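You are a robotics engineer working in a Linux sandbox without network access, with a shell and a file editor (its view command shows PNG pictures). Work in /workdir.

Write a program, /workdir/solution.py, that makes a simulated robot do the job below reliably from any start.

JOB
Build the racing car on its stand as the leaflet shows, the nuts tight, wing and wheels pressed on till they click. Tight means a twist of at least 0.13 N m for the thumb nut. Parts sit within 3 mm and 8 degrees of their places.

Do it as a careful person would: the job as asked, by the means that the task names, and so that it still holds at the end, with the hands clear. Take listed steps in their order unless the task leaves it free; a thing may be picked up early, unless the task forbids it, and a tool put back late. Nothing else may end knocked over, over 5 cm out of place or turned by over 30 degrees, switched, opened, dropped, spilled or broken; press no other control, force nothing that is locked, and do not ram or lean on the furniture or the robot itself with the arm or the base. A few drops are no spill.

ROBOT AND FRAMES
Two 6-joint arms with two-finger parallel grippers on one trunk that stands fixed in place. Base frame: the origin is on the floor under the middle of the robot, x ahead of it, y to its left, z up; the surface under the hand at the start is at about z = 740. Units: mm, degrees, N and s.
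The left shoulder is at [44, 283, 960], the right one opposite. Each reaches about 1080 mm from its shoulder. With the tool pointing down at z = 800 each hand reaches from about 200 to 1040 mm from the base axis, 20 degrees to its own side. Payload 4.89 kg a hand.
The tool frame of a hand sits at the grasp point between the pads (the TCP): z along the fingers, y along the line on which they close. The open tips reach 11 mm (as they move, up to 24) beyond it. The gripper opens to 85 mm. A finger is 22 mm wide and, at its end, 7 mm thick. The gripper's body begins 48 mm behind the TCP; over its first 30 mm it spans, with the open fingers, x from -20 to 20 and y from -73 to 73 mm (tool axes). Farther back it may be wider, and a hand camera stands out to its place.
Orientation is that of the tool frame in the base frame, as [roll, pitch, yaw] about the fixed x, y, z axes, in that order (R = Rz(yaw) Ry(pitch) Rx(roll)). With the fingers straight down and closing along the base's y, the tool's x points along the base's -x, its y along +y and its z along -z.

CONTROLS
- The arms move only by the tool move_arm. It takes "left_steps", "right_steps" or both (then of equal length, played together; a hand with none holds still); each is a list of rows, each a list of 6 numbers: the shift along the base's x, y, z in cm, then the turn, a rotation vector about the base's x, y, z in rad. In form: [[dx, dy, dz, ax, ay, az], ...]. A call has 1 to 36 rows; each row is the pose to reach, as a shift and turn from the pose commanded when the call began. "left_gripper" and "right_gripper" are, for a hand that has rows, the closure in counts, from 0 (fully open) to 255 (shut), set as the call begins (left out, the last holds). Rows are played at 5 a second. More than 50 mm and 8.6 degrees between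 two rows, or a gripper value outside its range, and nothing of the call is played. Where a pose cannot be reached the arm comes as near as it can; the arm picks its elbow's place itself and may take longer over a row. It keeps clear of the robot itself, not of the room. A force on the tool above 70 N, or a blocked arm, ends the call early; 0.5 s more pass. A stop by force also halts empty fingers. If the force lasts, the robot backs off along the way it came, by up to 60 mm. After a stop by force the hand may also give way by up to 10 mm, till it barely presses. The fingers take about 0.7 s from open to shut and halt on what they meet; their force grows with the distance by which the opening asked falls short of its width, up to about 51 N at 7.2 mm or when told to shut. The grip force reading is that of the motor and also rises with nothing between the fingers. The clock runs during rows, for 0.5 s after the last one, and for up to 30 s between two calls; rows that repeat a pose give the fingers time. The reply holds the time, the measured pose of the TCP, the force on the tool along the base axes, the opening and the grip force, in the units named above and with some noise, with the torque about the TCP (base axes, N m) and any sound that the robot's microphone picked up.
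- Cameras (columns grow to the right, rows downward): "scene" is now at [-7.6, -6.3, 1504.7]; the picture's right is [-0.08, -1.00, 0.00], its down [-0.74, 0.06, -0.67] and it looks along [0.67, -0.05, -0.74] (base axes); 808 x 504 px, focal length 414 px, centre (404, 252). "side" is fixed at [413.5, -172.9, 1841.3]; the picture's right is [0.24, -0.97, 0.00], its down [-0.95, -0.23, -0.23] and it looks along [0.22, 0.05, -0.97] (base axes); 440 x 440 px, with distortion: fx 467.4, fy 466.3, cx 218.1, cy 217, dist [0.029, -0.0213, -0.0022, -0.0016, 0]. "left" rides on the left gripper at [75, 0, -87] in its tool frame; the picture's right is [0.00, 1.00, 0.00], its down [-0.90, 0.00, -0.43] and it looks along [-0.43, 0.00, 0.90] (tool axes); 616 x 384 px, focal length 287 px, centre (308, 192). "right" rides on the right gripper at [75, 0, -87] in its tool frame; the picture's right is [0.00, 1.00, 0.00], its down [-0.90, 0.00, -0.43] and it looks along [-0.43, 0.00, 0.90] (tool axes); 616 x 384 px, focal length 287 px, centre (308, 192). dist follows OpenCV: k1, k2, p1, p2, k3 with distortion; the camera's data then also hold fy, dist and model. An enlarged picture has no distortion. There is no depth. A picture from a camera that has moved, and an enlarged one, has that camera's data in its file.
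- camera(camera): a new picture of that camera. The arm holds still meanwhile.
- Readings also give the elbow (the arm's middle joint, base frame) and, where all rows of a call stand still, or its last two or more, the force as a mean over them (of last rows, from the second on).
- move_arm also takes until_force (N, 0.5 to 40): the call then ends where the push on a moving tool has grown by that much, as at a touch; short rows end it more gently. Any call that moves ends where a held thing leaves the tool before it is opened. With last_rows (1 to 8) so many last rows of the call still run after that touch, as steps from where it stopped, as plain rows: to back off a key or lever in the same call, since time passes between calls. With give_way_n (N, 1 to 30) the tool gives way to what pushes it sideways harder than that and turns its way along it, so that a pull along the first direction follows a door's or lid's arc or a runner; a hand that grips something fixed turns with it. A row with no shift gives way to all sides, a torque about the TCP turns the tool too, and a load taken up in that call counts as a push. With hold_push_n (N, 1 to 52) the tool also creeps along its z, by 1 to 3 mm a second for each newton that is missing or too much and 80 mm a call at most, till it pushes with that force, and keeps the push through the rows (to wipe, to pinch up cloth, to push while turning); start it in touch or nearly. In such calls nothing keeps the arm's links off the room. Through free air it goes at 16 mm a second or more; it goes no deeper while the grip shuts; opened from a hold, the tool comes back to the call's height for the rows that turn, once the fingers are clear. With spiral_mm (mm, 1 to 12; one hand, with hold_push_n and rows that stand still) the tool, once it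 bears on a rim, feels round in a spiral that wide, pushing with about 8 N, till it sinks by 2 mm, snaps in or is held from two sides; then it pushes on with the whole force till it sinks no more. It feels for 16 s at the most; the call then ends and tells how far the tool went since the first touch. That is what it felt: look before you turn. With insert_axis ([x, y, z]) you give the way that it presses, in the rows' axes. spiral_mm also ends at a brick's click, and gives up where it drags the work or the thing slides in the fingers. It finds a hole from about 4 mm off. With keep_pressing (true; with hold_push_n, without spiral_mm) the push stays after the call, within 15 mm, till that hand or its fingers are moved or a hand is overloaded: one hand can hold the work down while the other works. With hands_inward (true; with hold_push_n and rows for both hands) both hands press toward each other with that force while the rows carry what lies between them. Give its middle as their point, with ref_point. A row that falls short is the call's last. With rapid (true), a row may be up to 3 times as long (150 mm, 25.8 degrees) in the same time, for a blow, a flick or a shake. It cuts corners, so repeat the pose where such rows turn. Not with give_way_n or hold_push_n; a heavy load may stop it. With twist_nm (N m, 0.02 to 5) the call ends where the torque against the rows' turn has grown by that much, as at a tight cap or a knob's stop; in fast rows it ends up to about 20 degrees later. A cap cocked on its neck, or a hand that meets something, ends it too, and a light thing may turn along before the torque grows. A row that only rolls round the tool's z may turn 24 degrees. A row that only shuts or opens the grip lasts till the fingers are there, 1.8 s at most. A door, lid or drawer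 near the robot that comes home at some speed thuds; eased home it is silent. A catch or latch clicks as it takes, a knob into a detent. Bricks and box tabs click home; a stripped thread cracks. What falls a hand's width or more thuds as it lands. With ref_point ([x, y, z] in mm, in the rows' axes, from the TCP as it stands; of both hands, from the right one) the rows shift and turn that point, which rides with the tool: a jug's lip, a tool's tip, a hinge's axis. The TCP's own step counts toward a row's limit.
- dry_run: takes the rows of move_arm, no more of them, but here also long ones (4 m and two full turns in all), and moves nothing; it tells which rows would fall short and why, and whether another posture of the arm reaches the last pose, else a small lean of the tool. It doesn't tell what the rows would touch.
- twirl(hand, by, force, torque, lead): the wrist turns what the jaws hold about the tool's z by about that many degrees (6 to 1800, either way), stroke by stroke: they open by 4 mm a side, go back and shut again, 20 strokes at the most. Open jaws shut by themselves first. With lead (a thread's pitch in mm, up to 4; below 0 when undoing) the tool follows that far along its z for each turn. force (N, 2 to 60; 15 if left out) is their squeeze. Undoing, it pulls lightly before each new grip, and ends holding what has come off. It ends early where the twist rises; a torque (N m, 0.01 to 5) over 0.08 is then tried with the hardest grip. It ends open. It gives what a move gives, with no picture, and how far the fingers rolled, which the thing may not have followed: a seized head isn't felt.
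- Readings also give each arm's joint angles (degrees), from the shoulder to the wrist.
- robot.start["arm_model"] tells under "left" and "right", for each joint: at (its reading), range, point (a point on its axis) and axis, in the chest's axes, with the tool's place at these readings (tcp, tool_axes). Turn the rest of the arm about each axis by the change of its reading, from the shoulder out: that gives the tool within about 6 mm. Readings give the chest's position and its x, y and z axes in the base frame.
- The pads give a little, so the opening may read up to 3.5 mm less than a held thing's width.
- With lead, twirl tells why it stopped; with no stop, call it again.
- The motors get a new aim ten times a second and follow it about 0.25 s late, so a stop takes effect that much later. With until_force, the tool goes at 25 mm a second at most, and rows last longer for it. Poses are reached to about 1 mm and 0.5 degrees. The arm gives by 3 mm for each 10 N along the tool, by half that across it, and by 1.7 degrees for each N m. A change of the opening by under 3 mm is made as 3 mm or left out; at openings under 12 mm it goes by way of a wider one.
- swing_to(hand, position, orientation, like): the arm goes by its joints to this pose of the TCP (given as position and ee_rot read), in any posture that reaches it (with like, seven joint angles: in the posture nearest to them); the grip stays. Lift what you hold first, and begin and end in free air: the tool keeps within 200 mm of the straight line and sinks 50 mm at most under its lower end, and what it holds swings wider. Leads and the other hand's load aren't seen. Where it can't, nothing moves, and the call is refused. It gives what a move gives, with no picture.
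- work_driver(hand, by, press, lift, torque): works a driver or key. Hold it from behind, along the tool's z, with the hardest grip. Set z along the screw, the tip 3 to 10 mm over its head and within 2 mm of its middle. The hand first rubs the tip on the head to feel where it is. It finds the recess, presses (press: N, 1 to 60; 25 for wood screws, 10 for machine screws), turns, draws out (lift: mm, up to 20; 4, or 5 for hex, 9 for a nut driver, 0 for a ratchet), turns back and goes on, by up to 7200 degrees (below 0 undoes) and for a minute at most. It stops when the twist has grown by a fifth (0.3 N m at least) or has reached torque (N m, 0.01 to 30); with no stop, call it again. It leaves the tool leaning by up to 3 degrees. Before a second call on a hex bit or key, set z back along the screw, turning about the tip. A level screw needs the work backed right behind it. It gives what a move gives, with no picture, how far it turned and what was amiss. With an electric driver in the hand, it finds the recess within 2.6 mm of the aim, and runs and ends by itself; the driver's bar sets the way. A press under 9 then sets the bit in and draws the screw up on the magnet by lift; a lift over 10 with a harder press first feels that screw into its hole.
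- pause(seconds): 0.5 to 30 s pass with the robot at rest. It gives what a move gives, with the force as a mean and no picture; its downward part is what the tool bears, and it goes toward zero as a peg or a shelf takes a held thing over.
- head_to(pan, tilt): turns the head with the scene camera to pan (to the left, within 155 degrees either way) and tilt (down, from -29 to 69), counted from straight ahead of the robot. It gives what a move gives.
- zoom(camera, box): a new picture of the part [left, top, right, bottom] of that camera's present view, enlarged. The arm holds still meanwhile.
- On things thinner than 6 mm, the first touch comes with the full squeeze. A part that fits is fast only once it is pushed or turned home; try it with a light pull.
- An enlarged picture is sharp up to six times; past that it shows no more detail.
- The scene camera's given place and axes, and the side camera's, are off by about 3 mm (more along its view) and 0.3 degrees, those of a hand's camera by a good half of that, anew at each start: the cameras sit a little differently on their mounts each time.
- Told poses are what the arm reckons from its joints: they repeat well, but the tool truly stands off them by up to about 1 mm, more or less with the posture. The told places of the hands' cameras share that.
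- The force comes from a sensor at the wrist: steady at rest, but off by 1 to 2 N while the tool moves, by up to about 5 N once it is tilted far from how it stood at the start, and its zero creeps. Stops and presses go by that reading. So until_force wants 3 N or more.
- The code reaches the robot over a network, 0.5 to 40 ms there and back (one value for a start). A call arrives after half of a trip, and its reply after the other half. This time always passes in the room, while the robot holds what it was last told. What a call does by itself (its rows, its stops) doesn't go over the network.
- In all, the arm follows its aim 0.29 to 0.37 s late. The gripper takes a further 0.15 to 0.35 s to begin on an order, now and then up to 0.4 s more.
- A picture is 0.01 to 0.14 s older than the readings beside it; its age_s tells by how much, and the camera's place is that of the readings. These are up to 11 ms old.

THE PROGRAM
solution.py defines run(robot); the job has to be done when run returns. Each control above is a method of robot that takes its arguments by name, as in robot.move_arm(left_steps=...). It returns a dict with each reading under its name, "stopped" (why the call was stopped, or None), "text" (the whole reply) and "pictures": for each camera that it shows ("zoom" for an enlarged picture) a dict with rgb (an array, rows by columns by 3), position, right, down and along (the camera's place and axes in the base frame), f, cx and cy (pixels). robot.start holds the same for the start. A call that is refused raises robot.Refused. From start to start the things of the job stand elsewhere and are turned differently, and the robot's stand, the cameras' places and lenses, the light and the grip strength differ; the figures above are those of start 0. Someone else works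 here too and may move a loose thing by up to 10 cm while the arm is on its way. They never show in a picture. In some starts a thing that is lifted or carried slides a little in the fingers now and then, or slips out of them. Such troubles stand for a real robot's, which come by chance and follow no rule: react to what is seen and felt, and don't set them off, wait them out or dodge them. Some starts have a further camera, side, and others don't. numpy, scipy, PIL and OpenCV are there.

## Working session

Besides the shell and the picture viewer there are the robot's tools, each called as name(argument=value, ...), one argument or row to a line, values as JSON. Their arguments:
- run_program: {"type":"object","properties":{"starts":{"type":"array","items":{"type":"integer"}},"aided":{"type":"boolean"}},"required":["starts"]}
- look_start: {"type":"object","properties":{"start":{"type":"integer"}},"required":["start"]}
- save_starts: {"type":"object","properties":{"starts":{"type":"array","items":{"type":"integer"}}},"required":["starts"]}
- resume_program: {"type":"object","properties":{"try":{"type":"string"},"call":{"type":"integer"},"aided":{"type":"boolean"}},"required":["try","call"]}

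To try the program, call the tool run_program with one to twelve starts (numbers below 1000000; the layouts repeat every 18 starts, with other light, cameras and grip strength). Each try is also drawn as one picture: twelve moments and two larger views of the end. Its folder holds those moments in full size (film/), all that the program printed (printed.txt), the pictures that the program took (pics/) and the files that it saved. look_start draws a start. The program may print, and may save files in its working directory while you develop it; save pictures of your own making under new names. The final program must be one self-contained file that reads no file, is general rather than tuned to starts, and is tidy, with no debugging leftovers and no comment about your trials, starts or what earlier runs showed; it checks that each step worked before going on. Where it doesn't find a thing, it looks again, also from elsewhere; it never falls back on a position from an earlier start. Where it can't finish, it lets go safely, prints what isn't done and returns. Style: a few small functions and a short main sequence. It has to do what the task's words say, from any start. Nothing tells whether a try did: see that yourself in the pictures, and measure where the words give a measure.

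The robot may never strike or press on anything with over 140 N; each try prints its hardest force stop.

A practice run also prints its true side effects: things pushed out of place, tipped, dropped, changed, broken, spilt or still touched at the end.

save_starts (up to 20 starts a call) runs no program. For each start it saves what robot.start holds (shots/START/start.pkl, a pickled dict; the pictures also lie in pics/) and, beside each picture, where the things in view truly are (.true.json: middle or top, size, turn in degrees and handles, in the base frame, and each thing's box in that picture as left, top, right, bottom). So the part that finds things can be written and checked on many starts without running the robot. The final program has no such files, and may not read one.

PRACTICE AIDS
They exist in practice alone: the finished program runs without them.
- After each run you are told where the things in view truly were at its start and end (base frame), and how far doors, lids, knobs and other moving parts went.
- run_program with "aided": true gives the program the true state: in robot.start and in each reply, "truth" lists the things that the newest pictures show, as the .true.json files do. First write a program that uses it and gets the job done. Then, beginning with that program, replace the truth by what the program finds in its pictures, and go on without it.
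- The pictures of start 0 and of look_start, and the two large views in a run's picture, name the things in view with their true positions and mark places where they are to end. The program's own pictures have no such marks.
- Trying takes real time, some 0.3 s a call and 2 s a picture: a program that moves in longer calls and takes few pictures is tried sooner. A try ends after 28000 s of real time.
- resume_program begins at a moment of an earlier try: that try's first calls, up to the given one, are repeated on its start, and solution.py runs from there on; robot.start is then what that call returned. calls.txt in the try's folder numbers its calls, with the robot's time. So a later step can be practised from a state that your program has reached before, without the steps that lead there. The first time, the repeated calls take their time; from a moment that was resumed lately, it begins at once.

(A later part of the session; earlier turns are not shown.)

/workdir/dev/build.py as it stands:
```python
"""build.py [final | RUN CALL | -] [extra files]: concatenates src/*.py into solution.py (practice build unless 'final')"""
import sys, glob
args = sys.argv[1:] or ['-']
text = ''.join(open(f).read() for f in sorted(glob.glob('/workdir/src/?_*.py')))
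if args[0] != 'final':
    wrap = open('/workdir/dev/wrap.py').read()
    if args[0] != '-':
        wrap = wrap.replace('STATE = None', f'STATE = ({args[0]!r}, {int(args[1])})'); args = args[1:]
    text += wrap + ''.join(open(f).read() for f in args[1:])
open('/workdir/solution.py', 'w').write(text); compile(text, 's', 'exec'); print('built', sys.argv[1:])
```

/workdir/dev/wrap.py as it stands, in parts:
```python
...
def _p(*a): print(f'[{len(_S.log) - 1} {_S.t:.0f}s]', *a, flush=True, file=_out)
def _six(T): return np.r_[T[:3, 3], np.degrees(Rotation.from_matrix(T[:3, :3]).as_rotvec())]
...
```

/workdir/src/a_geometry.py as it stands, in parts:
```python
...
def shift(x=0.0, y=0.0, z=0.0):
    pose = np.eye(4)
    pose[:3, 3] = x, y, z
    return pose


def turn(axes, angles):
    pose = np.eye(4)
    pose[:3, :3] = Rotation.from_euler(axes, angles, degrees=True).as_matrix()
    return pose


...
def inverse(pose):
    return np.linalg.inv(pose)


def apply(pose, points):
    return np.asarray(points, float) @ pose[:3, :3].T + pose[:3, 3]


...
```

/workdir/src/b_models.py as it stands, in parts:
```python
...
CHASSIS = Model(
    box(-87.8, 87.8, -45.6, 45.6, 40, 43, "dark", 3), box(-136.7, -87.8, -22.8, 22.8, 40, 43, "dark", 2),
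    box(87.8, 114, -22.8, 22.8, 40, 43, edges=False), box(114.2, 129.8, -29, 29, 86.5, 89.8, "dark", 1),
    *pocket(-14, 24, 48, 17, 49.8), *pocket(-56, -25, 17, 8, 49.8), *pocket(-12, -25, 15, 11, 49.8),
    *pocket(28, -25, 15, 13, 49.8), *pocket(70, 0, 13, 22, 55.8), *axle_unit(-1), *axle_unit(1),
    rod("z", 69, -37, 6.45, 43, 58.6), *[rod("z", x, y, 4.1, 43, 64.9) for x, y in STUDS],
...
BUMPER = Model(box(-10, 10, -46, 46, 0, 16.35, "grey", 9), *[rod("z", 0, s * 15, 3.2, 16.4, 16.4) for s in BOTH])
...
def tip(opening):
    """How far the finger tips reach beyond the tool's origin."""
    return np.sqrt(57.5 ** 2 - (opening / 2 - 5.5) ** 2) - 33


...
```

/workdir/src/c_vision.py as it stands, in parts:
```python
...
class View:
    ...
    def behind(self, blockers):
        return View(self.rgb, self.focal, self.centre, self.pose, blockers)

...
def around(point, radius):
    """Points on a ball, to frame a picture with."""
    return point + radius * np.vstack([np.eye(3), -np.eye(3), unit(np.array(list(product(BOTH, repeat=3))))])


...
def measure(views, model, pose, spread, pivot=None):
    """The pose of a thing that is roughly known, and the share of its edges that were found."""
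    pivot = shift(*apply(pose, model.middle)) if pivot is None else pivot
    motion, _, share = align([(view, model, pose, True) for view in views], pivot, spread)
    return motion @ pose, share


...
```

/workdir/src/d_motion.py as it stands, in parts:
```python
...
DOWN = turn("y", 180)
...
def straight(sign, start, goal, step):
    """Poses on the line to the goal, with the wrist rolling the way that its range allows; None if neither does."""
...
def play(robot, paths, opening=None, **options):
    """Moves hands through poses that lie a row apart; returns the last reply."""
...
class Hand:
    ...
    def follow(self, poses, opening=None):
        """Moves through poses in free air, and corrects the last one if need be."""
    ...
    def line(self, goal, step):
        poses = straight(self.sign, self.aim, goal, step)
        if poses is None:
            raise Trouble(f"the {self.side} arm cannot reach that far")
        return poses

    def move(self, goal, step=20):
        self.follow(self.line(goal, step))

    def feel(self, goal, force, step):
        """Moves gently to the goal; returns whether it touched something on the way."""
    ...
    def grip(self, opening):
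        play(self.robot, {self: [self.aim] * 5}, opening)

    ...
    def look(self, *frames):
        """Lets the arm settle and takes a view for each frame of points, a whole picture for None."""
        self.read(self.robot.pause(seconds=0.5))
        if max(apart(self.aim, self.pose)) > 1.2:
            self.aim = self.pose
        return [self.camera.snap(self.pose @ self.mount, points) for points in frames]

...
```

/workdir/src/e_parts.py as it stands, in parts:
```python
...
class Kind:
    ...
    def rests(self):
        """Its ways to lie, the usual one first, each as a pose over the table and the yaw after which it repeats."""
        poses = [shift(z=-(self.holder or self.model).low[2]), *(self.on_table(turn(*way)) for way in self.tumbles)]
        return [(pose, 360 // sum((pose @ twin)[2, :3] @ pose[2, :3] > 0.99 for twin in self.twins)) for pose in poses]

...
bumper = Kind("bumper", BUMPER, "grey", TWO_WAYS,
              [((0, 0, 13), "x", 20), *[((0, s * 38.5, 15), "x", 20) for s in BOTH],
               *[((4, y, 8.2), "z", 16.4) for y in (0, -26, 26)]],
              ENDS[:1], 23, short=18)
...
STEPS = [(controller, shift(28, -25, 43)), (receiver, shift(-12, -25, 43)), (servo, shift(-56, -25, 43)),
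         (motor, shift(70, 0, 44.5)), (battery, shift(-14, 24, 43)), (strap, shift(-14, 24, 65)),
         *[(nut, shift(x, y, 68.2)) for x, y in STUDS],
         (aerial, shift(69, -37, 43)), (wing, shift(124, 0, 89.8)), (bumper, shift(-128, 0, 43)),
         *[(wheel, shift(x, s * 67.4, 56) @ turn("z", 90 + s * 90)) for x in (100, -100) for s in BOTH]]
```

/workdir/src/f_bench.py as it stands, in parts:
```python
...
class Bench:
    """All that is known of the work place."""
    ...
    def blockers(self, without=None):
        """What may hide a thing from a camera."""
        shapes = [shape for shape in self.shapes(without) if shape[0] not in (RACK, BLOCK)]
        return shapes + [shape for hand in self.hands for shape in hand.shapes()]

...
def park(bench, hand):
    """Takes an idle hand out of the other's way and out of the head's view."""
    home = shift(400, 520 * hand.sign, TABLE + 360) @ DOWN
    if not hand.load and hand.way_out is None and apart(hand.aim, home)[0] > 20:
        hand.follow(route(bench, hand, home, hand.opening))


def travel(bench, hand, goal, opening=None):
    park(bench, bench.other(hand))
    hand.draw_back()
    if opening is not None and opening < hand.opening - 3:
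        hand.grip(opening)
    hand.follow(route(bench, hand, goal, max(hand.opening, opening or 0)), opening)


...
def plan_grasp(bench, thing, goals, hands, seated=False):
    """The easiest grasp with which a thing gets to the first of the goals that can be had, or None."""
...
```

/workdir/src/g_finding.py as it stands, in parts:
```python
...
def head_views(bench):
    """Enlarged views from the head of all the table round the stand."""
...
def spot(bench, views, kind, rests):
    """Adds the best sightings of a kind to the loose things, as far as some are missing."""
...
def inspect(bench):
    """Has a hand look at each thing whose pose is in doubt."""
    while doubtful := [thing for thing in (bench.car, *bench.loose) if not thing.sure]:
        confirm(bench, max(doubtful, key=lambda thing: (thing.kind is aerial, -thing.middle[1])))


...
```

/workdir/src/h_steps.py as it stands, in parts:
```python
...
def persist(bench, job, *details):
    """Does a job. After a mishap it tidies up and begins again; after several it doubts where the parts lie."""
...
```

```bash
cd /workdir/dev; tail -qn1 ../runs/061_*/log.txt; grep -a 'block' ../runs/061_start9/log.txt | sed 's/.*block//; s/  */ /g' | awk '{print $1,$2,$(NF-12),$(NF-8),$(NF-4),$NF}' | tr '\n' ';'; echo
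cat > xhaz3.py <<'E'

# ---- experiment: bumper alone, set slightly twisted (A) or pushed square (B); then the gripped chassis is wiggled
def _rel(r):
    T = {t['name']: t for t in r.get('truth') or []}
    if 'front bumper' not in T or 'car chassis' not in T: return None
    b, c = T['front bumper'], T['car chassis']
    return (np.array(b['centre']) - c['centre']).astype(int).tolist() + [int((b['yaw'] - c['yaw'] + 90) % 180 - 90)]
def _run(robot):
    bench = Bench(robot); persist(bench, find_car)
    spot(bench, head_views(bench), bumper, bumper.rests[:1]); inspect(bench)
    if not bench.loose: return
    persist(bench, fit, *STEPS[10])
    left, hand = bench.hands
    for h in bench.hands: park(bench, h)
    grasp = plan_grasp(bench, bench.car, [bench.stand], [hand], seated=True)
    travel(bench, hand, grasp.way_out, grasp.width + 8); hand.feel(grasp.tool, 6, 4); hand.grip(0); home = hand.aim; hand.way_out = grasp.way_out
    rng = np.random.default_rng()
    def tool(x, y, z): return bench.car.pose @ shift(x, y, z) @ turn('y', -12) @ turn('x', -12) @ DOWN @ shift(z=-tip(0))
    def wedged(r, what):
        o = _rel(r)
        if o and (o[2] > -17.5 and abs(o[1]) > 3 or abs(o[3]) > 5): _p('WEDGE', what, o); raise SystemExit('wedged')
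    def twist():
        left.follow(left.line(tool(-158, 8, 85), 30))
        v, = left.look(around(apply(bench.car.pose, (-105, 0, 52)), 70)); v = v.behind(bench.blockers())
        bench.car.pose = measure([v], CHASSIS, bench.car.pose, (1.5, 1, .7, .1, .1, .8))[0]
        seat = bench.car.pose @ shift(-128, 0, 43)
        p, share = measure([v.behind(s for s in v.blockers if s[0] is not BUMPER)], BUMPER, seat, (1, 1, .3, .1, .1, 1.5))
        return _six(inverse(seat) @ p)[[0, 1, 5]].round(2)
    def push(y, what):
        left.follow(left.line(tool(-160, y, 62), 30) + [tool(-153, y, 52)])
        left.feel(tool(-144, y, 52), 3, 2)
        wedged(play(robot, {left: [tool(-155, y, 52), tool(-160, y, 62)]}), what)
    left.grip(0); left.follow(straight(1, left.aim, tool(-175, 60, 250), 45)); left.move(tool(-175, 60, 85))
    twist(); gap0 = -150.2
    for k in range(26):
        how, side, notes = 'AB'[k % 2], rng.choice([-36, 36]), []
        if how == 'B' or k == 0:
            push(0, 'M push'); t = twist()
        if how == 'A':
            x = gap0
            for _ in range(10):
                left.follow(left.line(tool(-160, side, 62), 30) + [tool(-153, side, 52)] * 2)
                base = tool(-150.5, side, 52); play(robot, {left: [base] * 3})
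                lack = x - apply(inverse(bench.car.pose) @ left.pose, (0, 0, tip(0)))[0]
                play(robot, {left: [shift(*base[:3, 3]) @ turn('y', -np.degrees(lack / 24)) @ shift(*-base[:3, 3]) @ base] * 3})
                got = apply(inverse(bench.car.pose) @ left.pose, (0, 0, tip(0)))[0]
                wedged(play(robot, {left: [tool(-155, side, 52), tool(-160, side, 62)]}), 'A setting')
                t = twist(); notes.append((round(float(got), 1), float(t[2])))
                if 0.45 < abs(t[2]) < 1.1: gap0 = x - 0.2; break
                if abs(t[2]) >= 1.1: push(0, 'M push'); twist(); x -= 0.45
                else: x += 0.25
        for _ in range(2):
            wedged(robot.pause(seconds=4), f'{how} still {t}')
            for _ in range(2):
                poses = [shift(*rng.uniform(-1.3, 1.3, 2), 0) @ home @ turn('z', rng.uniform(-1, 1)) for _ in range(11)] + [home]
                wedged(play(robot, {hand: [p for p in poses for _ in range(3)]}), f'{how} moving {t}')
        _p('block', k, how, t, twist(), notes)
E
python3 build.py - xhaz3.py
```

```text
[157 524s] END real 933 cpu 11
[164 571s] END real 1036 cpu 11
0 L -2], 0], 0], 0]];1 R 2], 2], 2], 2]];2 M 0], 0], 0], 0]];3 E -1], 0], 0], 0]];4 M 0], 0], 0], 0]];5 M 0], 0], 0], 0]];6 L -2], -2], -2], -2]];7 L -2], -2], -2], -2]];8 L -2], -2], -2], -2]];9 L -2], -2], -2], -1]];10 E -1], -1], -1], -1]];11 M 0], 0], 0], 0]];12 L -2], -1], -1], -1]];13 E -1], -1], 0], 0]];14 L -2], -1], -1], -2]];15 R 2], 2], 2], 2]];
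built ['-', 'xhaz3.py']
```

run_program(
  starts=[9,14],
  aided=true,
)

```text
start 9: the program ran to its end; ended at 1711 s after 741 calls; force stops 0; side effects: rc chassis is still touched; picture: runs/064_start9/film.png
truly, at the start (base frame, mm): car battery middle [634.0, 350.0, 751.0], turned -84.0 degrees; finned controller middle [666.0, -203.0, 751.0], turned 9.0 degrees; small receiver middle [722.0, -176.0, 749.0], turned -61.0 degrees; steering servo middle [559.0, -96.0, 757.0], turned 177.0 degrees; car motor middle [570.0, -3.0, 753.0], turned -84.0 degrees; battery strap middle [775.0, 267.0, 747.0], turned -154.0 degrees; front bumper middle [577.0, -286.0, 748.0], turned -22.0 degrees; aerial tube middle [699.0, -279.0, 808.0], turned -77.0 degrees; racing wheel middle [586.0, 262.0, 776.0], turned -1.0 degrees; racing wheel middle [586.0, 194.0, 776.0], turned 180.0 degrees; racing wheel middle [670.0, 261.0, 776.0], turned -1.0 degrees; racing wheel middle [670.0, 193.0, 776.0], turned 180.0 degrees; thumb nut middle [649.0, -76.0, 746.0], turned -154.0 degrees; thumb nut middle [845.0, -260.0, 746.0], turned -74.0 degrees; rear wing middle [767.0, -83.0, 750.0], turned -24.0 degrees; wheel board middle [627.0, 228.0, 746.0], turned -91.0 degrees
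truly, at the end (base frame, mm): car battery middle [634.0, 350.0, 751.0], turned -84.0 degrees; finned controller middle [666.0, -203.0, 751.0], turned 9.0 degrees; small receiver middle [722.0, -176.0, 749.0], turned -61.0 degrees; steering servo middle [559.0, -96.0, 757.0], turned 177.0 degrees; car motor middle [570.0, -3.0, 753.0], turned -84.0 degrees; battery strap middle [775.0, 267.0, 747.0], turned -154.0 degrees; front bumper middle [597.0, 9.0, 791.0], turned 90.0 degrees; aerial tube middle [699.0, -279.0, 808.0], turned -77.0 degrees; racing wheel middle [586.0, 262.0, 776.0], turned -1.0 degrees; racing wheel middle [586.0, 194.0, 776.0], turned 180.0 degrees; racing wheel middle [670.0, 261.0, 776.0], turned -1.0 degrees; racing wheel middle [670.0, 193.0, 776.0], turned 180.0 degrees; thumb nut middle [649.0, -76.0, 746.0], turned -154.0 degrees; thumb nut middle [845.0, -260.0, 746.0], turned -74.0 degrees; rear wing middle [767.0, -83.0, 750.0], turned -24.0 degrees; car chassis middle [721.0, 10.0, 811.0], turned -90.0 degrees
truly, parts that move: brown mailer right front ear turns from 90 (shut) to 0 (open) degrees: -0 at the start, -0 to -0 on the way, -0 at the end

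start 14: the program ran to its end; ended at 1313 s after 712 calls; force stops 0; side effects: rc chassis is still touched; picture: runs/064_start14/film.png
truly, at the start (base frame, mm): car battery middle [431.0, 100.0, 751.0], turned 78.0 degrees; finned controller middle [670.0, -144.0, 751.0], turned 67.0 degrees; small receiver middle [717.0, -286.0, 749.0], turned -79.0 degrees; steering servo middle [830.0, -146.0, 757.0], turned -137.0 degrees; car motor middle [491.0, -78.0, 753.0], turned 100.0 degrees; battery strap middle [805.0, 114.0, 747.0], turned 89.0 degrees; front bumper middle [559.0, 35.0, 748.0], turned -163.0 degrees; aerial tube middle [791.0, -332.0, 808.0], turned -63.0 degrees; racing wheel middle [710.0, 249.0, 776.0], turned 8.0 degrees; racing wheel middle [719.0, 181.0, 776.0], turned -172.0 degrees; racing wheel middle [793.0, 260.0, 776.0], turned 8.0 degrees; racing wheel middle [802.0, 193.0, 776.0], turned -172.0 degrees; thumb nut middle [622.0, -111.0, 746.0], turned 124.0 degrees; thumb nut middle [666.0, -247.0, 746.0], turned 36.0 degrees; rear wing middle [955.0, -341.0, 750.0], turned 66.0 degrees; wheel board middle [755.0, 220.0, 746.0], turned -82.0 degrees
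truly, at the end (base frame, mm): car battery middle [431.0, 100.0, 751.0], turned 78.0 degrees; finned controller middle [670.0, -144.0, 751.0], turned 67.0 degrees; small receiver middle [717.0, -286.0, 749.0], turned -79.0 degrees; steering servo middle [830.0, -146.0, 757.0], turned -137.0 degrees; car motor middle [491.0, -78.0, 753.0], turned 100.0 degrees; battery strap middle [805.0, 114.0, 747.0], turned 89.0 degrees; front bumper middle [598.0, -40.0, 791.0], turned -91.0 degrees; aerial tube middle [791.0, -332.0, 808.0], turned -63.0 degrees; racing wheel middle [710.0, 249.0, 776.0], turned 8.0 degrees; racing wheel middle [719.0, 181.0, 776.0], turned -172.0 degrees; racing wheel middle [793.0, 260.0, 776.0], turned 8.0 degrees; racing wheel middle [802.0, 193.0, 776.0], turned -172.0 degrees; thumb nut middle [622.0, -111.0, 746.0], turned 124.0 degrees; thumb nut middle [666.0, -247.0, 746.0], turned 36.0 degrees; rear wing middle [955.0, -341.0, 750.0], turned 66.0 degrees; car chassis middle [722.0, -40.0, 811.0], turned -90.0 degrees
truly, parts that move: brown mailer right front ear turns from 90 (shut) to 0 (open) degrees: -0 at the start, -0 to -0 on the way, -0 at the end
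('camera', 'zoom') else dict(r, pictures={}))))
           ~~~~~~~~~~~~^^
Refused: row 1 steps farther than a row can; nothing moved
```

```bash
cd /workdir; grep -a 'block' runs/064_*/log.txt | cut -c1-200 | head -60; wc -l src/*; ls dev | head -100
```

```text
runs/064_start14/log.txt:[162 242s] block 0 A [ 0.49  0.45 -0.01] [ 0.06  0.53 -0.06] [(-150.4, -0.0), (-150.2, 0.05), (-149.5, -0.1), (-149.7, -0.08), (-149.3, -0.1), (-149.4, -0.12), (-149.2, -0.08)
runs/064_start14/log.txt:[177 291s] block 1 B [ 0.6   0.46 -0.06] [-0.08  0.5  -0.13] []
runs/064_start14/log.txt:[214 364s] block 2 A [ 0.26  0.41 -0.9 ] [ 0.07 -0.36 -0.82] [(-149.8, -0.17), (-150.0, -0.11), (-150.0, -0.14), (-149.2, -0.9)]
runs/064_start14/log.txt:[229 413s] block 3 B [ 0.59 -0.26 -0.05] [ 0.16  0.03 -0.04] []
runs/064_start14/log.txt:[266 485s] block 4 A [ 0.03 -0.25  0.52] [-0.49 -0.41  0.08] [(-148.8, 0.14), (-149.6, 0.21), (-149.7, 0.14), (-148.8, 0.52)]
runs/064_start14/log.txt:[281 534s] block 5 B [ 0.59 -0.1  -0.15] [-0.41 -0.15 -0.1 ] []
runs/064_start14/log.txt:[304 591s] block 6 A [-0.29 -0.07  0.92] [-0.54  0.42  0.35] [(-149.4, 0.1), (-149.3, 0.92)]
runs/064_start14/log.txt:[319 639s] block 7 B [ 0.43  0.38 -0.05] [-0.12  0.47 -0.14] []
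runs/064_start14/log.txt:[410 767s] block 8 A [ 0.26  0.12 -0.06] [-0.06  0.17 -0.18] [(-149.4, 0.16), (-148.5, 0.29), (-148.7, -0.12), (-149.1, 0.21), (-148.0, 1.74), (-148.9, -0.08), (-148.0, 0.18),
runs/064_start14/log.txt:[425 816s] block 9 B [ 0.58  0.19 -0.13] [-0.09  0.34 -0.16] []
runs/064_start14/log.txt:[462 888s] block 10 A [-0.31  0.34  0.51] [-0.49  0.35 -0.05] [(-149.3, -0.17), (-148.8, 0.23), (-149.0, 0.23), (-148.7, 0.51)]
runs/064_start14/log.txt:[477 936s] block 11 B [ 0.69  0.22 -0.11] [-0.02  0.12 -0.08] []
runs/064_start14/log.txt:[541 1036s] block 12 A [ 0.33 -0.33 -0.75] [-0.23 -0.18 -0.66] [(-149.0, -0.17), (-148.2, -1.78), (-149.0, -0.01), (-149.1, -0.1), (-148.9, -0.09), (-148.5, -0.37), (-147.8, -
runs/064_start14/log.txt:[556 1085s] block 13 B [ 0.56  0.06 -0.1 ] [-0.2   0.08 -0.16] []
runs/064_start14/log.txt:[653 1219s] block 14 A [0.29 0.14 0.5 ] [-0.13  0.2   0.45] [(-147.5, 1.82), (-148.4, -0.04), (-148.4, 0.4), (-147.9, 1.86), (-148.1, -0.3), (-147.8, 1.76), (-149.0, -0.08), (
runs/064_start14/log.txt:[668 1268s] block 15 B [ 0.46 -0.43 -0.07] [-0.02 -0.45 -0.11] []
runs/064_start9/log.txt:[161 246s] block 0 A [ 0.12 -0.23 -1.51] [0.01 0.06 0.18] [(-150.5, 0.17), (-150.2, 0.11), (-149.9, 0.15), (-150.0, 0.13), (-149.7, 0.12), (-149.4, 0.16), (-148.8, 0.09), (-149
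runs/064_start9/log.txt:[176 295s] block 1 B [0.59 0.37 0.14] [-0.02 -0.01  0.27] []
runs/064_start9/log.txt:[234 394s] block 2 A [ 0.02  0.16 -0.7 ] [-0.18 -0.35 -0.51] [(-150.5, 0.28), (-149.8, 0.19), (-150.0, 0.25), (-149.2, 0.13), (-149.1, -0.14), (-149.3, -0.17), (-148.0, -0.7)]
runs/064_start9/log.txt:[249 443s] block 3 B [ 0.72 -0.35  0.2 ] [ 0.51 -0.25  0.15] []
runs/064_start9/log.txt:[293 525s] block 4 A [ 0.22 -0.32 -0.88] [ 0.2  -0.44 -0.89] [(-149.4, 0.18), (-149.1, 0.24), (-148.8, 0.26), (-148.9, 0.23), (-147.9, -0.88)]
runs/064_start9/log.txt:[308 576s] block 5 B [ 0.59 -0.28  0.26] [ 0.12 -0.43  0.23] []
runs/064_start9/log.txt:[358 664s] block 6 A [ 0.22 -0.44  0.78] [-0.29 -0.56  0.61] [(-147.9, 1.62), (-149.1, 0.19), (-149.1, 0.34), (-148.8, 0.37), (-148.4, 0.78)]
runs/064_start9/log.txt:[373 713s] block 7 B [ 0.48 -0.34  0.3 ] [-0.06 -0.42  0.29] []
runs/064_start9/log.txt:[402 778s] block 8 A [ 0.03 -0.28  1.07] [-0.25 -0.51  0.65] [(-148.2, 1.93), (-148.4, 1.07)]
runs/064_start9/log.txt:[417 827s] block 9 B [ 0.45 -0.29  0.26] [-0.21 -0.51  0.28] []
runs/064_start9/log.txt:[433 878s] block 10 A [-0.13 -0.6   0.96] [-0.42 -0.42  0.23] [(-148.9, 0.96)]
runs/064_start9/log.txt:[448 927s] block 11 B [ 0.48 -0.29  0.21] [-0.27 -0.17  0.19] []
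runs/064_start9/log.txt:[471 986s] block 12 A [-0.25 -0.21 -0.75] [-0.27 -0.1  -0.15] [(-148.9, -0.43), (-148.9, -0.75)]
runs/064_start9/log.txt:[486 1035s] block 13 B [0.58 0.03 0.2 ] [-0.22  0.04  0.18] []
runs/064_start9/log.txt:[509 1093s] block 14 A [-0.24 -0.07 -0.52] [-0.42 -0.23  0.12] [(-148.8, -0.29), (-148.5, -0.52)]
runs/064_start9/log.txt:[524 1142s] block 15 B [ 0.51 -0.24  0.2 ] [-0.21 -0.38  0.15] []
runs/064_start9/log.txt:[547 1201s] block 16 A [-0.12 -0.31 -0.77] [-0.37  0.35 -0.  ] [(-149.2, 0.08), (-148.8, -0.77)]
runs/064_start9/log.txt:[562 1250s] block 17 B [0.38 0.54 0.2 ] [-0.18  0.5   0.22] []
runs/064_start9/log.txt:[578 1301s] block 18 A [ 0.1   0.47 -0.64] [-0.28  0.47 -0.16] [(-148.6, -0.64)]
runs/064_start9/log.txt:[593 1350s] block 19 B [0.5  0.43 0.26] [-0.27  0.38  0.3 ] []
runs/064_start9/log.txt:[616 1409s] block 20 A [-0.16  0.48 -0.65] [-0.08  0.46  1.52] [(-149.5, 0.08), (-148.7, -0.65)]
runs/064_start9/log.txt:[631 1458s] block 21 B [0.51 0.54 0.19] [-0.17  0.18  0.18] []
runs/064_start9/log.txt:[654 1516s] block 22 A [-0.02 -0.06  0.95] [-0.15 -0.63  0.6 ] [(-149.2, 0.2), (-148.9, 0.95)]
runs/064_start9/log.txt:[669 1565s] block 23 B [ 0.55 -0.39  0.21] [-0.07 -0.53  0.1 ] []
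runs/064_start9/log.txt:[726 1662s] block 24 A [ 0.31 -0.52 -0.76] [-0.23 -0.41 -0.49] [(-149.5, 0.17), (-149.1, -0.06), (-149.1, -0.06), (-148.7, -0.44), (-147.6, -1.6), (-148.0, -0.76)]
runs/064_start9/log.txt:[741 1711s] block 25 B [ 0.65 -0.35  0.24] [-0.05 -0.56  0.25] []
  176 src/a_geometry.py
  114 src/b_models.py
  325 src/c_vision.py
  177 src/d_motion.py
  133 src/e_parts.py
  327 src/f_bench.py
  260 src/g_finding.py
  445 src/h_steps.py
 1957 total
ba.py
build.py
cal.pkl
cal2.pkl
calls.py
dimfit.py
e1.py
e2.py
fit_chassis.py
fit_parts.py
hold_045_start36.pkl
hold_045_start43.pkl
hold_045_start50.pkl
hold_045_start53.pkl
jumps.py
lg.sh
lg2.sh
lib.py
mont.py
own.py
pic.py
rec.pkl
replay.py
slips.py
snap.py
sub.py
t1.py
t2.py
t3.py
t4.py
t5.py
t6.py
t7.py
t8.py
t9.py
t_all.py
t_bat.py
t_cal.py
t_car.py
t_car2.py
t_car3.py
t_car4.py
t_chassis.py
t_det.py
t_det2.py
t_ev.py
t_fing.py
t_flip.py
t_flipseat.py
t_fork.py
t_fork2.py
t_hold.py
t_hold2.py
t_ins.py
t_jam.py
t_jump.py
t_lay.py
t_leaf.py
t_mc.py
t_over.py
t_plan.py
t_rec.py
t_route.py
t_show.py
t_slide.py
t_wide.py
tcalls.py
tr.py
wrap.py
x1.py
x2.py
x3.py
x4.py
x5.py
x6.py
xbump.py
xc.py
xcreep.py
xdrag.py
xdrop.py
xhaz.py
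xhaz2.py
xhaz3.py
xlib.py
xprobe.py
xstep.py
xtumble.py
```

```bash
cd /workdir; cat src/h_steps.py
```

```text
# ---------------------------------------------------------------- taking and putting

def lies_as_known(bench, hand, thing):
    """Takes a last look before a grasp and corrects the thing's pose; False if it has moved or gone."""
    kind = thing.kind
    view, = hand.look(around(thing.middle, kind.model.reach + 15))
    view = view.behind(bench.blockers(thing))
    if len(view.visible(kind.model, thing.pose)) < 0.4 * len(view.behind([]).visible(kind.model, thing.pose)):
        return True
    score, pose = verdict([view], kind.model, kind.colour, thing.pose)
    distance, angle = apart(pose, thing.pose)
    if score < 0.62 * kind.plain or distance > 3.5 or angle > 6:
        return False
    thing.pose = pose
    return True


def pick(bench, thing, grasp):
    """Takes a thing, from where it lies or from the other hand, and draws it clear."""
    hand, giver, planned = grasp.hand, bench.other(grasp.hand), thing.pose
    bench.handled.add(thing.kind)
    bench.failed.append(grasp.tool)
    travel(bench, hand, grasp.way_out, grasp.width + 8)
    thing.sure = giver.load is thing or lies_as_known(bench, hand, thing)
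    if not thing.sure:
        raise Trouble(f"the {thing.kind.name} is no longer where it was")
    motion = thing.pose @ inverse(planned)
    hand.way_out, hand.width = motion @ grasp.way_out, grasp.width
    hand.move(hand.way_out)
    blocked = hand.feel(motion @ grasp.tool, 6, 4) and apart(hand.pose, motion @ grasp.tool)[0] > 2
    if not blocked:
        hand.grip(0)
    if blocked or not hand.holds():
        thing.sure = False
        hand.grip(grasp.width + 8)
        raise Trouble(f"the fingers missed the {thing.kind.name}")
    bench.failed.pop()
    hand.load, hand.hold = thing, grasp.hold @ shift(*(inverse(motion @ grasp.tool) @ hand.pose)[:3, 3] * (1, 0, 1))
    if giver.load is thing:
        let_go(bench, giver)
        park(bench, giver)
    elif thing is not bench.car:
        bench.fixtures += thing.holder()
        bench.loose.remove(thing)
    hand.draw_back()


def withdraw(bench, hand, opening):
    """Sets the fingers to an opening and draws them back from among things."""
    leave = way_out(hand, hand.aim, opening, bench.obstacles(hand))
    hand.load, hand.way_out = None, shift(z=55) @ hand.aim if leave is None else leave
    hand.grip(opening)
    hand.draw_back()


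def let_go(bench, hand):
    hand.load.pose = hand.carried().pose
    withdraw(bench, hand, max(hand.opening, hand.width + 4))


def put_down(bench, hand, goal):
    """Stands the hand's load on the table."""
    thing = hand.load
    travel(bench, hand, shift(z=30) @ goal @ hand.hold)
    sight_load(hand, hand.look(None))
    hand.way_out = hand.aim
    hand.move(shift(z=5) @ goal @ hand.hold)
    hand.feel(shift(z=-1.5) @ goal @ hand.hold, 3, 1)
    bench.leave(thing)
    let_go(bench, hand)
    thing.pose = goal


def plan_move(bench, thing):
    """A grasp that takes a thing to a free spot on the table, the right way up or nearer to that; or None."""
    kind = thing.kind
    rests = sorted((rest for rest, _ in kind.rests[bool(kind.holder):]), key=kind.tumbled)
    better = [rest for rest in rests if kind.tumbled(rest) < kind.tumbled(thing.pose) - 30]
    ways = [way for rest in better for way in (rest, *kind.leaning(rest))]
    same = max(rests, key=lambda rest: max((rest @ twin)[2, :3] @ thing.pose[2, :3] for twin in kind.twins))
    goals = chain(free_spots(bench, kind, ways, 16) if ways else [], free_spots(bench, kind, [same], 32))
    return plan_grasp(bench, thing, goals, [hand for hand in bench.hands if not hand.load])


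def set_aside(bench, thing):
    """Moves a thing to a free spot; returns False if it cannot be got at."""
    for hand in bench.hands:
        park(bench, hand)
    grasp = plan_move(bench, thing)
    if grasp:
        pick(bench, thing, grasp)
        put_down(bench, grasp.hand, grasp.goal)
    return bool(grasp)


def drag(bench, thing):
    """Draws a thing into the open under the shut finger tips; returns False if even they do not get at it."""
    plan = plan_drag(bench, thing)
    if plan:
        hand, way_in, tool, move = plan
        travel(bench, hand, way_in, 0)
        hand.way_out = hand.aim
        if not hand.feel(tool, 5, 4):
            hand.feel(shift(z=-7) @ tool, 4, 1)
        bench.handled.add(thing.kind)
        thing.pose, thing.sure = move @ thing.pose, False
        play(bench.robot, {hand: hand.line(move @ hand.aim, 4)}, hold_push_n=6)
        hand.aim = hand.pose
        hand.move(shift(z=4) @ hand.aim)
        withdraw(bench, hand, 0)
    return bool(plan)


def hand_over(bench, thing, seat, takers):
    """Has one hand take a tumbled thing and the other take it from there; returns that grasp, or None."""
    for hand in bench.hands:
        park(bench, hand)
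    spots = free_spots(bench, thing.kind, [thing.kind.rests[-1][0]], 1)
    for spot, hand in product(spots, sorted(takers, key=lambda hand: hand.sign * thing.middle[1])):
        if grasps := plan_handover(bench, thing, bench.place(thing.kind, seat), hand, (*spot[:2, 3], TABLE + 120)):
            first, second = grasps
            pick(bench, thing, first)
            travel(bench, first.hand, first.goal @ first.hand.hold)
            sight_load(first.hand, first.hand.look(None))
            first.hand.move(first.goal @ first.hand.hold)
            thing.pose = first.goal
            pick(bench, thing, second)
            return second
    return None


def fetch(bench, kind, seat):
    """Takes a part in a grip with which it can go into its seat; returns the hand and the seat, turned to suit."""
    hands = [hand for hand in bench.hands if not hand.load and (kind is not wheel or hand.sign * seat[1, 3] > 0)]
    for _ in range(6):
        things = sorted(search(bench, kind), key=lambda thing: -hands[0].sign * thing.middle[1])
        for thing in things:
            if grasp := plan_grasp(bench, thing, [bench.place(kind, seat)], hands, seated=True):
                pick(bench, thing, grasp)
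                return grasp.hand, inverse(bench.car.pose) @ grasp.goal
        if kind.tumbled(things[0].pose) > 30 and (grasp := hand_over(bench, things[0], seat, hands)):
            return grasp.hand, inverse(bench.car.pose) @ grasp.goal
        neighbours = [other for other in bench.loose if other not in things and other.kind is not aerial
                      and collide(other.kind.model, other.pose, kind.model, things[0].pose, 45)]
        if not any(set_aside(bench, thing) for thing in (*things, *neighbours)) and not drag(bench, things[0]):
            break
    raise Trouble(f"the {kind.name} cannot be got at")


def off_seat(bench, hand, seat):
    """How far the hand's load stands out of its seat, and its offset to the side."""
    kind = hand.load.kind
    offset = (inverse(bench.place(kind, seat)) @ hand.carried().pose)[:3, 3]
    return -offset @ kind.inward, offset - offset @ kind.inward * np.array(kind.inward)


def insert(bench, hand, seat):
    """Leads the hand's load into its seat. Where it meets the rim, it feels round the spot at which it got deepest."""
    kind = hand.load.kind
    way, across = bench.place(kind, seat)[:3, :3] @ kind.inward, np.linalg.svd([kind.inward])[2][1:].T
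    travel(bench, hand, outward(kind, bench.place(kind, seat), kind.travel + 12) @ hand.hold)
    hand.way_out = hand.aim
    centre, least, misses = np.zeros(3), kind.travel - 1.5, 0
    for _ in range(30):
        sight_car(bench, hand, None, around(hand.carried().middle, kind.model.reach + 12))
        if bench.strapped() and bench.misplaced(25, 2.5):
            raise Trouble("the car stands askew")
        hand.idle_force = hand.force
        aside = centre + 0.35 * np.sqrt(misses) * across @ (np.cos(2.4 * misses), np.sin(2.4 * misses))
        hand.bring(outward(kind, bench.place(kind, seat), kind.travel + 2.5) @ shift(*aside), way)
        hand.feel(shift(*way * (off_seat(bench, hand, seat)[0] - kind.short + 0.3)) @ hand.aim, kind.push, 1)
        left, aside = off_seat(bench, hand, seat)
        if left < kind.short + 2:
            return
        centre, least, misses = (aside, left, 0) if left < least - 0.4 else (centre, least, misses + 1)
        hand.move(shift(*way * (left - kind.travel - 8)) @ hand.aim, 4)
    raise Trouble(f"the {kind.name} does not go in")


# ---------------------------------------------------------------- fastening

def screw_down(bench, hand, seat):
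    """Turns the nut that the hand holds down its stud; returns whether it got tight."""
    centred = shift(z=3.5 + tip(hand.width)) @ turn("z", heading(hand.hold) + 180) @ DOWN
    distance, angle = apart(hand.hold, centred)
    if distance > 1.2 or angle > 2.5:
        hand.grip(hand.width + 6)
        play(bench.robot, {hand: [outward(nut, bench.car.pose @ seat, nut.short) @ centred] * 3})
    upright, rolled = outward(nut, bench.car.pose @ seat, 1.5) @ centred, 0
    for _ in range(9):
        reply = bench.robot.twirl(hand=hand.side, by=720, force=15, torque=0.22, lead=0.7)
        hand.read(reply)
        hand.aim, rolled = hand.pose, rolled + reply["fingers rolled"]
        if reply["stopped"] and "twist" not in reply["stopped"]:
            break
        if reply["stopped"] and rolled > 1400:
            return True
        play(bench.robot, {hand: [upright] * 2})
    return False


def brace(bench, helper, kind, seat):
    """Sets a hand's shut fingers on the car to hold it down against a push on this seat; returns the way they push.

    The front gearbox balances a push on the wing. The strap's rib keeps the car between the cheeks of its stand, which
    take a push on a wheel.
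    """
    lean = turn("x", -22 * helper.sign)
    if kind is wing:
        spot = shift(-97, 0, 67.4) @ lean @ DOWN @ shift(0, -7.5 * helper.sign)
    else:
        spot = shift(-14 - 0.16 * seat[0, 3], 24, 79.5) @ lean @ turn("z", -90 * helper.sign) @ DOWN @ shift(-10)
    touch = bench.car.pose @ spot @ shift(z=-tip(0))
    way = -UP if kind is wing else touch[:3, 2]
    travel(bench, helper, shift(*-60 * way) @ touch, 0)
    helper.way_out = helper.aim
    if helper.feel(shift(*-6 * way) @ touch, 5, 4):
        raise Trouble(f"the {helper.side} hand met something over the car")
    helper.look()
    helper.idle_force = helper.force
    helper.feel(shift(*0.5 * way) @ touch, 3, 1)
    return way


def push_with(bench, ways, force, stride=2):
    """Moves both hands by as much as their arms give, so that each pushes along its way with this force alone."""
    paths = {}
    for hand, way in ways.items():
        lacking, along = force * way + hand.force - hand.idle_force, hand.aim[:3, 2]
        step = 0.15 * (lacking + along * (along @ lacking))
        paths[hand] = [shift(*step - way * max(step @ way - stride, 0)) @ hand.aim] * 3
    play(bench.robot, paths)


def press_home(bench, hand, seat):
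    """Presses the hand's load on till it clicks, while the other hand pushes as hard to keep the car on its stand.

    The two pushes on either end of the car for the wing have to rise and fall in step, or it tips.
    """
    kind, helper = hand.load.kind, bench.other(hand)
    ways = {hand: (bench.car.pose @ seat)[:3, :3] @ kind.inward, helper: brace(bench, helper, kind, seat)}
    helper.clicked, starts = False, {each: each.pose for each in ways}
    for force in (4, 4, 5, *range(6, 58, 3)) if kind is wing else (10, 19, 28, 37, 46, 54, 54):
        push_with(bench, ways, force, 2 if kind is wing else 4)
        strayed = any(apart(each.pose, starts[each])[0] > 9 for each in ways)
        if helper.clicked or strayed:
            break
    home = helper.clicked or not strayed and off_seat(bench, hand, seat)[0] < 2
    if home and kind is wheel:
        play(bench.robot, {hand: [hand.pose] * 5}, hand.width + 4)
    else:
        for share in (1, 0.5, *[0] * 8):
            push_with(bench, ways, share * force * (not strayed))
            if all(np.linalg.norm(each.force - each.idle_force) < 2.2 for each in ways):
                break
    play(bench.robot, {helper: [helper.pose, *[shift(*-5 * ways[helper]) @ helper.pose] * 2]})
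    if not home:
        raise Trouble(f"the {kind.name} does not click home")


def shows_seated(bench, kind, seat, views, least):
    """Whether the views show a part in its seat, with at least this score."""
    place = bench.car.pose @ seat
    views = [view.behind(shape for shape in view.blockers if shape[0] is not kind.model) for view in views]
    near, far = (verdict(views, kind.model, kind.colour, place, spread)
                 for spread in ((0.5, 0.5, 3, 3, 3, 2), (3, 5, 3, 3, 3, 6)))
    score, pose = far if far[0] > near[0] + 0.12 else near
    move, spin = gap(place, pose)
    tilt = np.degrees(np.linalg.norm(np.cross(spin, place[:3, :3] @ kind.inward)))
    return score > least and np.linalg.norm(move) < 3 and tilt < 6 and way_round(views, kind.model, pose) is pose


def sits(bench, kind, seat, hand=None):
    """Whether a part is seen in its seat: from where the hand is, or else from the two best sides."""
    thing = Thing(kind, bench.car.pose @ seat)
    if hand is None:
        hand, tool = viewpoint(bench, thing)
        travel(bench, hand, tool, WIDEST)
    _, close = sight_car(bench, hand, None, around(thing.middle, kind.model.reach + 15))
    if shows_seated(bench, kind, seat, [close], 0.4):
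        return True
    return shows_seated(bench, kind, seat, two_looks(bench, thing), 0.3)


def fit(bench, kind, seat):
    """Does one step of the leaflet, as far as it is still to do, and checks it."""
    hand, tight = None, True
    inspect(bench)
    if not bench.occupied(seat):
        if bench.strapped() and bench.misplaced(1.2 if kind is bumper else 12, 1.6):
            straighten(bench, 1.2)
        hand, seat = fetch(bench, kind, seat)
        insert(bench, hand, seat)
        if kind.snaps:
            press_home(bench, hand, seat)
        if kind is nut:
            tight = screw_down(bench, hand, seat)
        bench.fitted.append((kind, seat))
        let_go(bench, hand)
        bench.other(hand).draw_back()
    if not sits(bench, *bench.fitted[-1], hand):
        bench.fitted.pop()
        raise Trouble(f"the {kind.name} does not sit in its place")
    if not tight:
        raise Hopeless("the thumb nut does not get tight")


def straighten(bench, slack):
    """Sets the car back by its strap's rib to where it stood, if the work has shifted it by more than the slack."""
    hand, hold = bench.hands[1], shift(-14, 24, 71 + tip(11.6)) @ DOWN
    inspect(bench)
    for _ in range(5):
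        travel(bench, hand, shift(z=60) @ bench.car.pose @ hold, 22)
        sight_car(bench, hand, None)
        if not bench.misplaced(slack, 1.4):
            return
        hand.way_out = hand.aim
        if not hand.feel(bench.car.pose @ hold, 5, 4):
            hand.grip(0)
            lift = shift(z=4 * bench.misplaced(np.inf, 1.2))
            hand.move(lift @ hand.aim, 1)
            hand.move(lift @ bench.stand @ hold, 1)
            hand.move(bench.stand @ hold, 1)
            bench.car.pose, hand.way_out = bench.stand, shift(z=60) @ hand.aim
            hand.grip(22)
        hand.draw_back()
    raise Trouble("the car does not sit straight on its stand")


def fallen(bench, thing):
    """The pose in which a thing comes to rest if it falls straight down."""
    shapes = bench.shapes()
    while thing.bottom > TABLE + 1 and not any(collide(thing.kind.model, thing.pose, *shape, -1) for shape in shapes):
        thing.pose = shift(z=-1.5) @ thing.pose
    return thing.pose


def recover(bench):
    """After a mishap, brings both hands clear and empty."""
    for hand in bench.hands:
        if hand.load and not hand.holds():
            hand.load.pose = fallen(bench, hand.carried())
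            bench.leave(hand.load)
            hand.load = None
        elif hand.load:
            bench.tried.append((hand.load.kind, hand))
    for hand in sorted(bench.hands, key=lambda hand: hand.load is not None):
        hand.draw_back()
        if hand.load:
            kind = hand.load.kind
            rests = [rest for rest, _ in kind.rests[bool(kind.holder):]]
            spots = free_spots(bench, kind, chain(rests, *map(kind.leaning, rests)), 16)
            goals = (arrival(hand, kind, hand.hold, hand.width, spot, bench.obstacles(hand), False) for spot in spots)
            goal = next((goal for goal in goals if goal is not None), None)
            if goal is None:
                raise Trouble(f"there is no room to put the {kind.name} down")
            put_down(bench, hand, goal)


def persist(bench, job, *details):
    """Does a job. After a mishap it tidies up and begins again; after several it doubts where the parts lie."""
    for attempt in range(8):
        try:
            if attempt:
                recover(bench)
            if attempt in (2, 5):
                for thing in bench.loose:
                    thing.sure = False
            return job(bench, *details)
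        except (Trouble, bench.robot.Refused, ValueError, IndexError, cv2.error) as trouble:
            reason = str(trouble)
            print(f"Setback: {reason}.")
    raise Hopeless(reason)


def crowding(bench):
    """The loose things under the car's place or right beside it."""
    return [thing for thing in bench.loose
            if collide(thing.kind.model, thing.pose, CHASSIS, shift(z=-40) @ bench.stand, 20)]


def clear_stand(bench):
    """Finds all parts, and lifts the chassis off if some lie so far under it that no hand gets at them."""
    inspect(bench)
    if bench.car.holder():
        complete = survey(bench, 4)
        for hand in bench.hands:
            park(bench, hand)
        if complete and all(plan_move(bench, thing) for thing in crowding(bench)):
            return
        if not set_aside(bench, bench.car):
            raise Trouble("the chassis cannot be lifted")
    survey(bench)
    while any(set_aside(bench, thing) for thing in crowding(bench)):
        inspect(bench)


def seat_chassis(bench):
    """Puts the chassis on its stand, unless it sits there."""
    inspect(bench)
    for slack, angle in ((5, 1.5), (5, 1.5), (12, 2.5), (12, 2.5)):
        if not bench.misplaced(slack, angle):
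            return
        grasp = plan_grasp(bench, bench.car, [bench.stand], bench.hands, seated=True)
        if not grasp:
            break
        pick(bench, bench.car, grasp)
        insert(bench, grasp.hand, np.eye(4))
        let_go(bench, grasp.hand)
        sight_car(bench, grasp.hand, None)
    raise Trouble("the chassis cannot be set on its stand")


def unseated(bench):
    """Looks the whole car over; gives the steps whose parts are no longer in their seats."""
    views = two_looks(bench, bench.car)
    doubtful = [step for step in bench.fitted if not any(shows_seated(bench, *step, [view], 0.45) for view in views)]
    return [step for step in doubtful if not sits(bench, *step)]


def stand_back(bench):
    recover(bench)
    for hand in bench.hands:
        park(bench, hand)


def run(robot):
    bench, steps = Bench(robot), list(STEPS)
    try:
        persist(bench, find_car)
        persist(bench, clear_stand)
        persist(bench, seat_chassis)
        while steps:
            persist(bench, fit, *steps[0])
            steps.pop(0)
        persist(bench, straighten, 2.2)
        if steps := persist(bench, unseated):
            raise Hopeless("not every part has stayed in its place")
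        print("The car is built.")
    except Hopeless as reason:
        print(f"Stopped because {reason}. Not done: {', '.join(kind.name for kind, _ in steps) or 'centring the car'}.")
    with suppress(Hopeless):
        persist(bench, stand_back)
```

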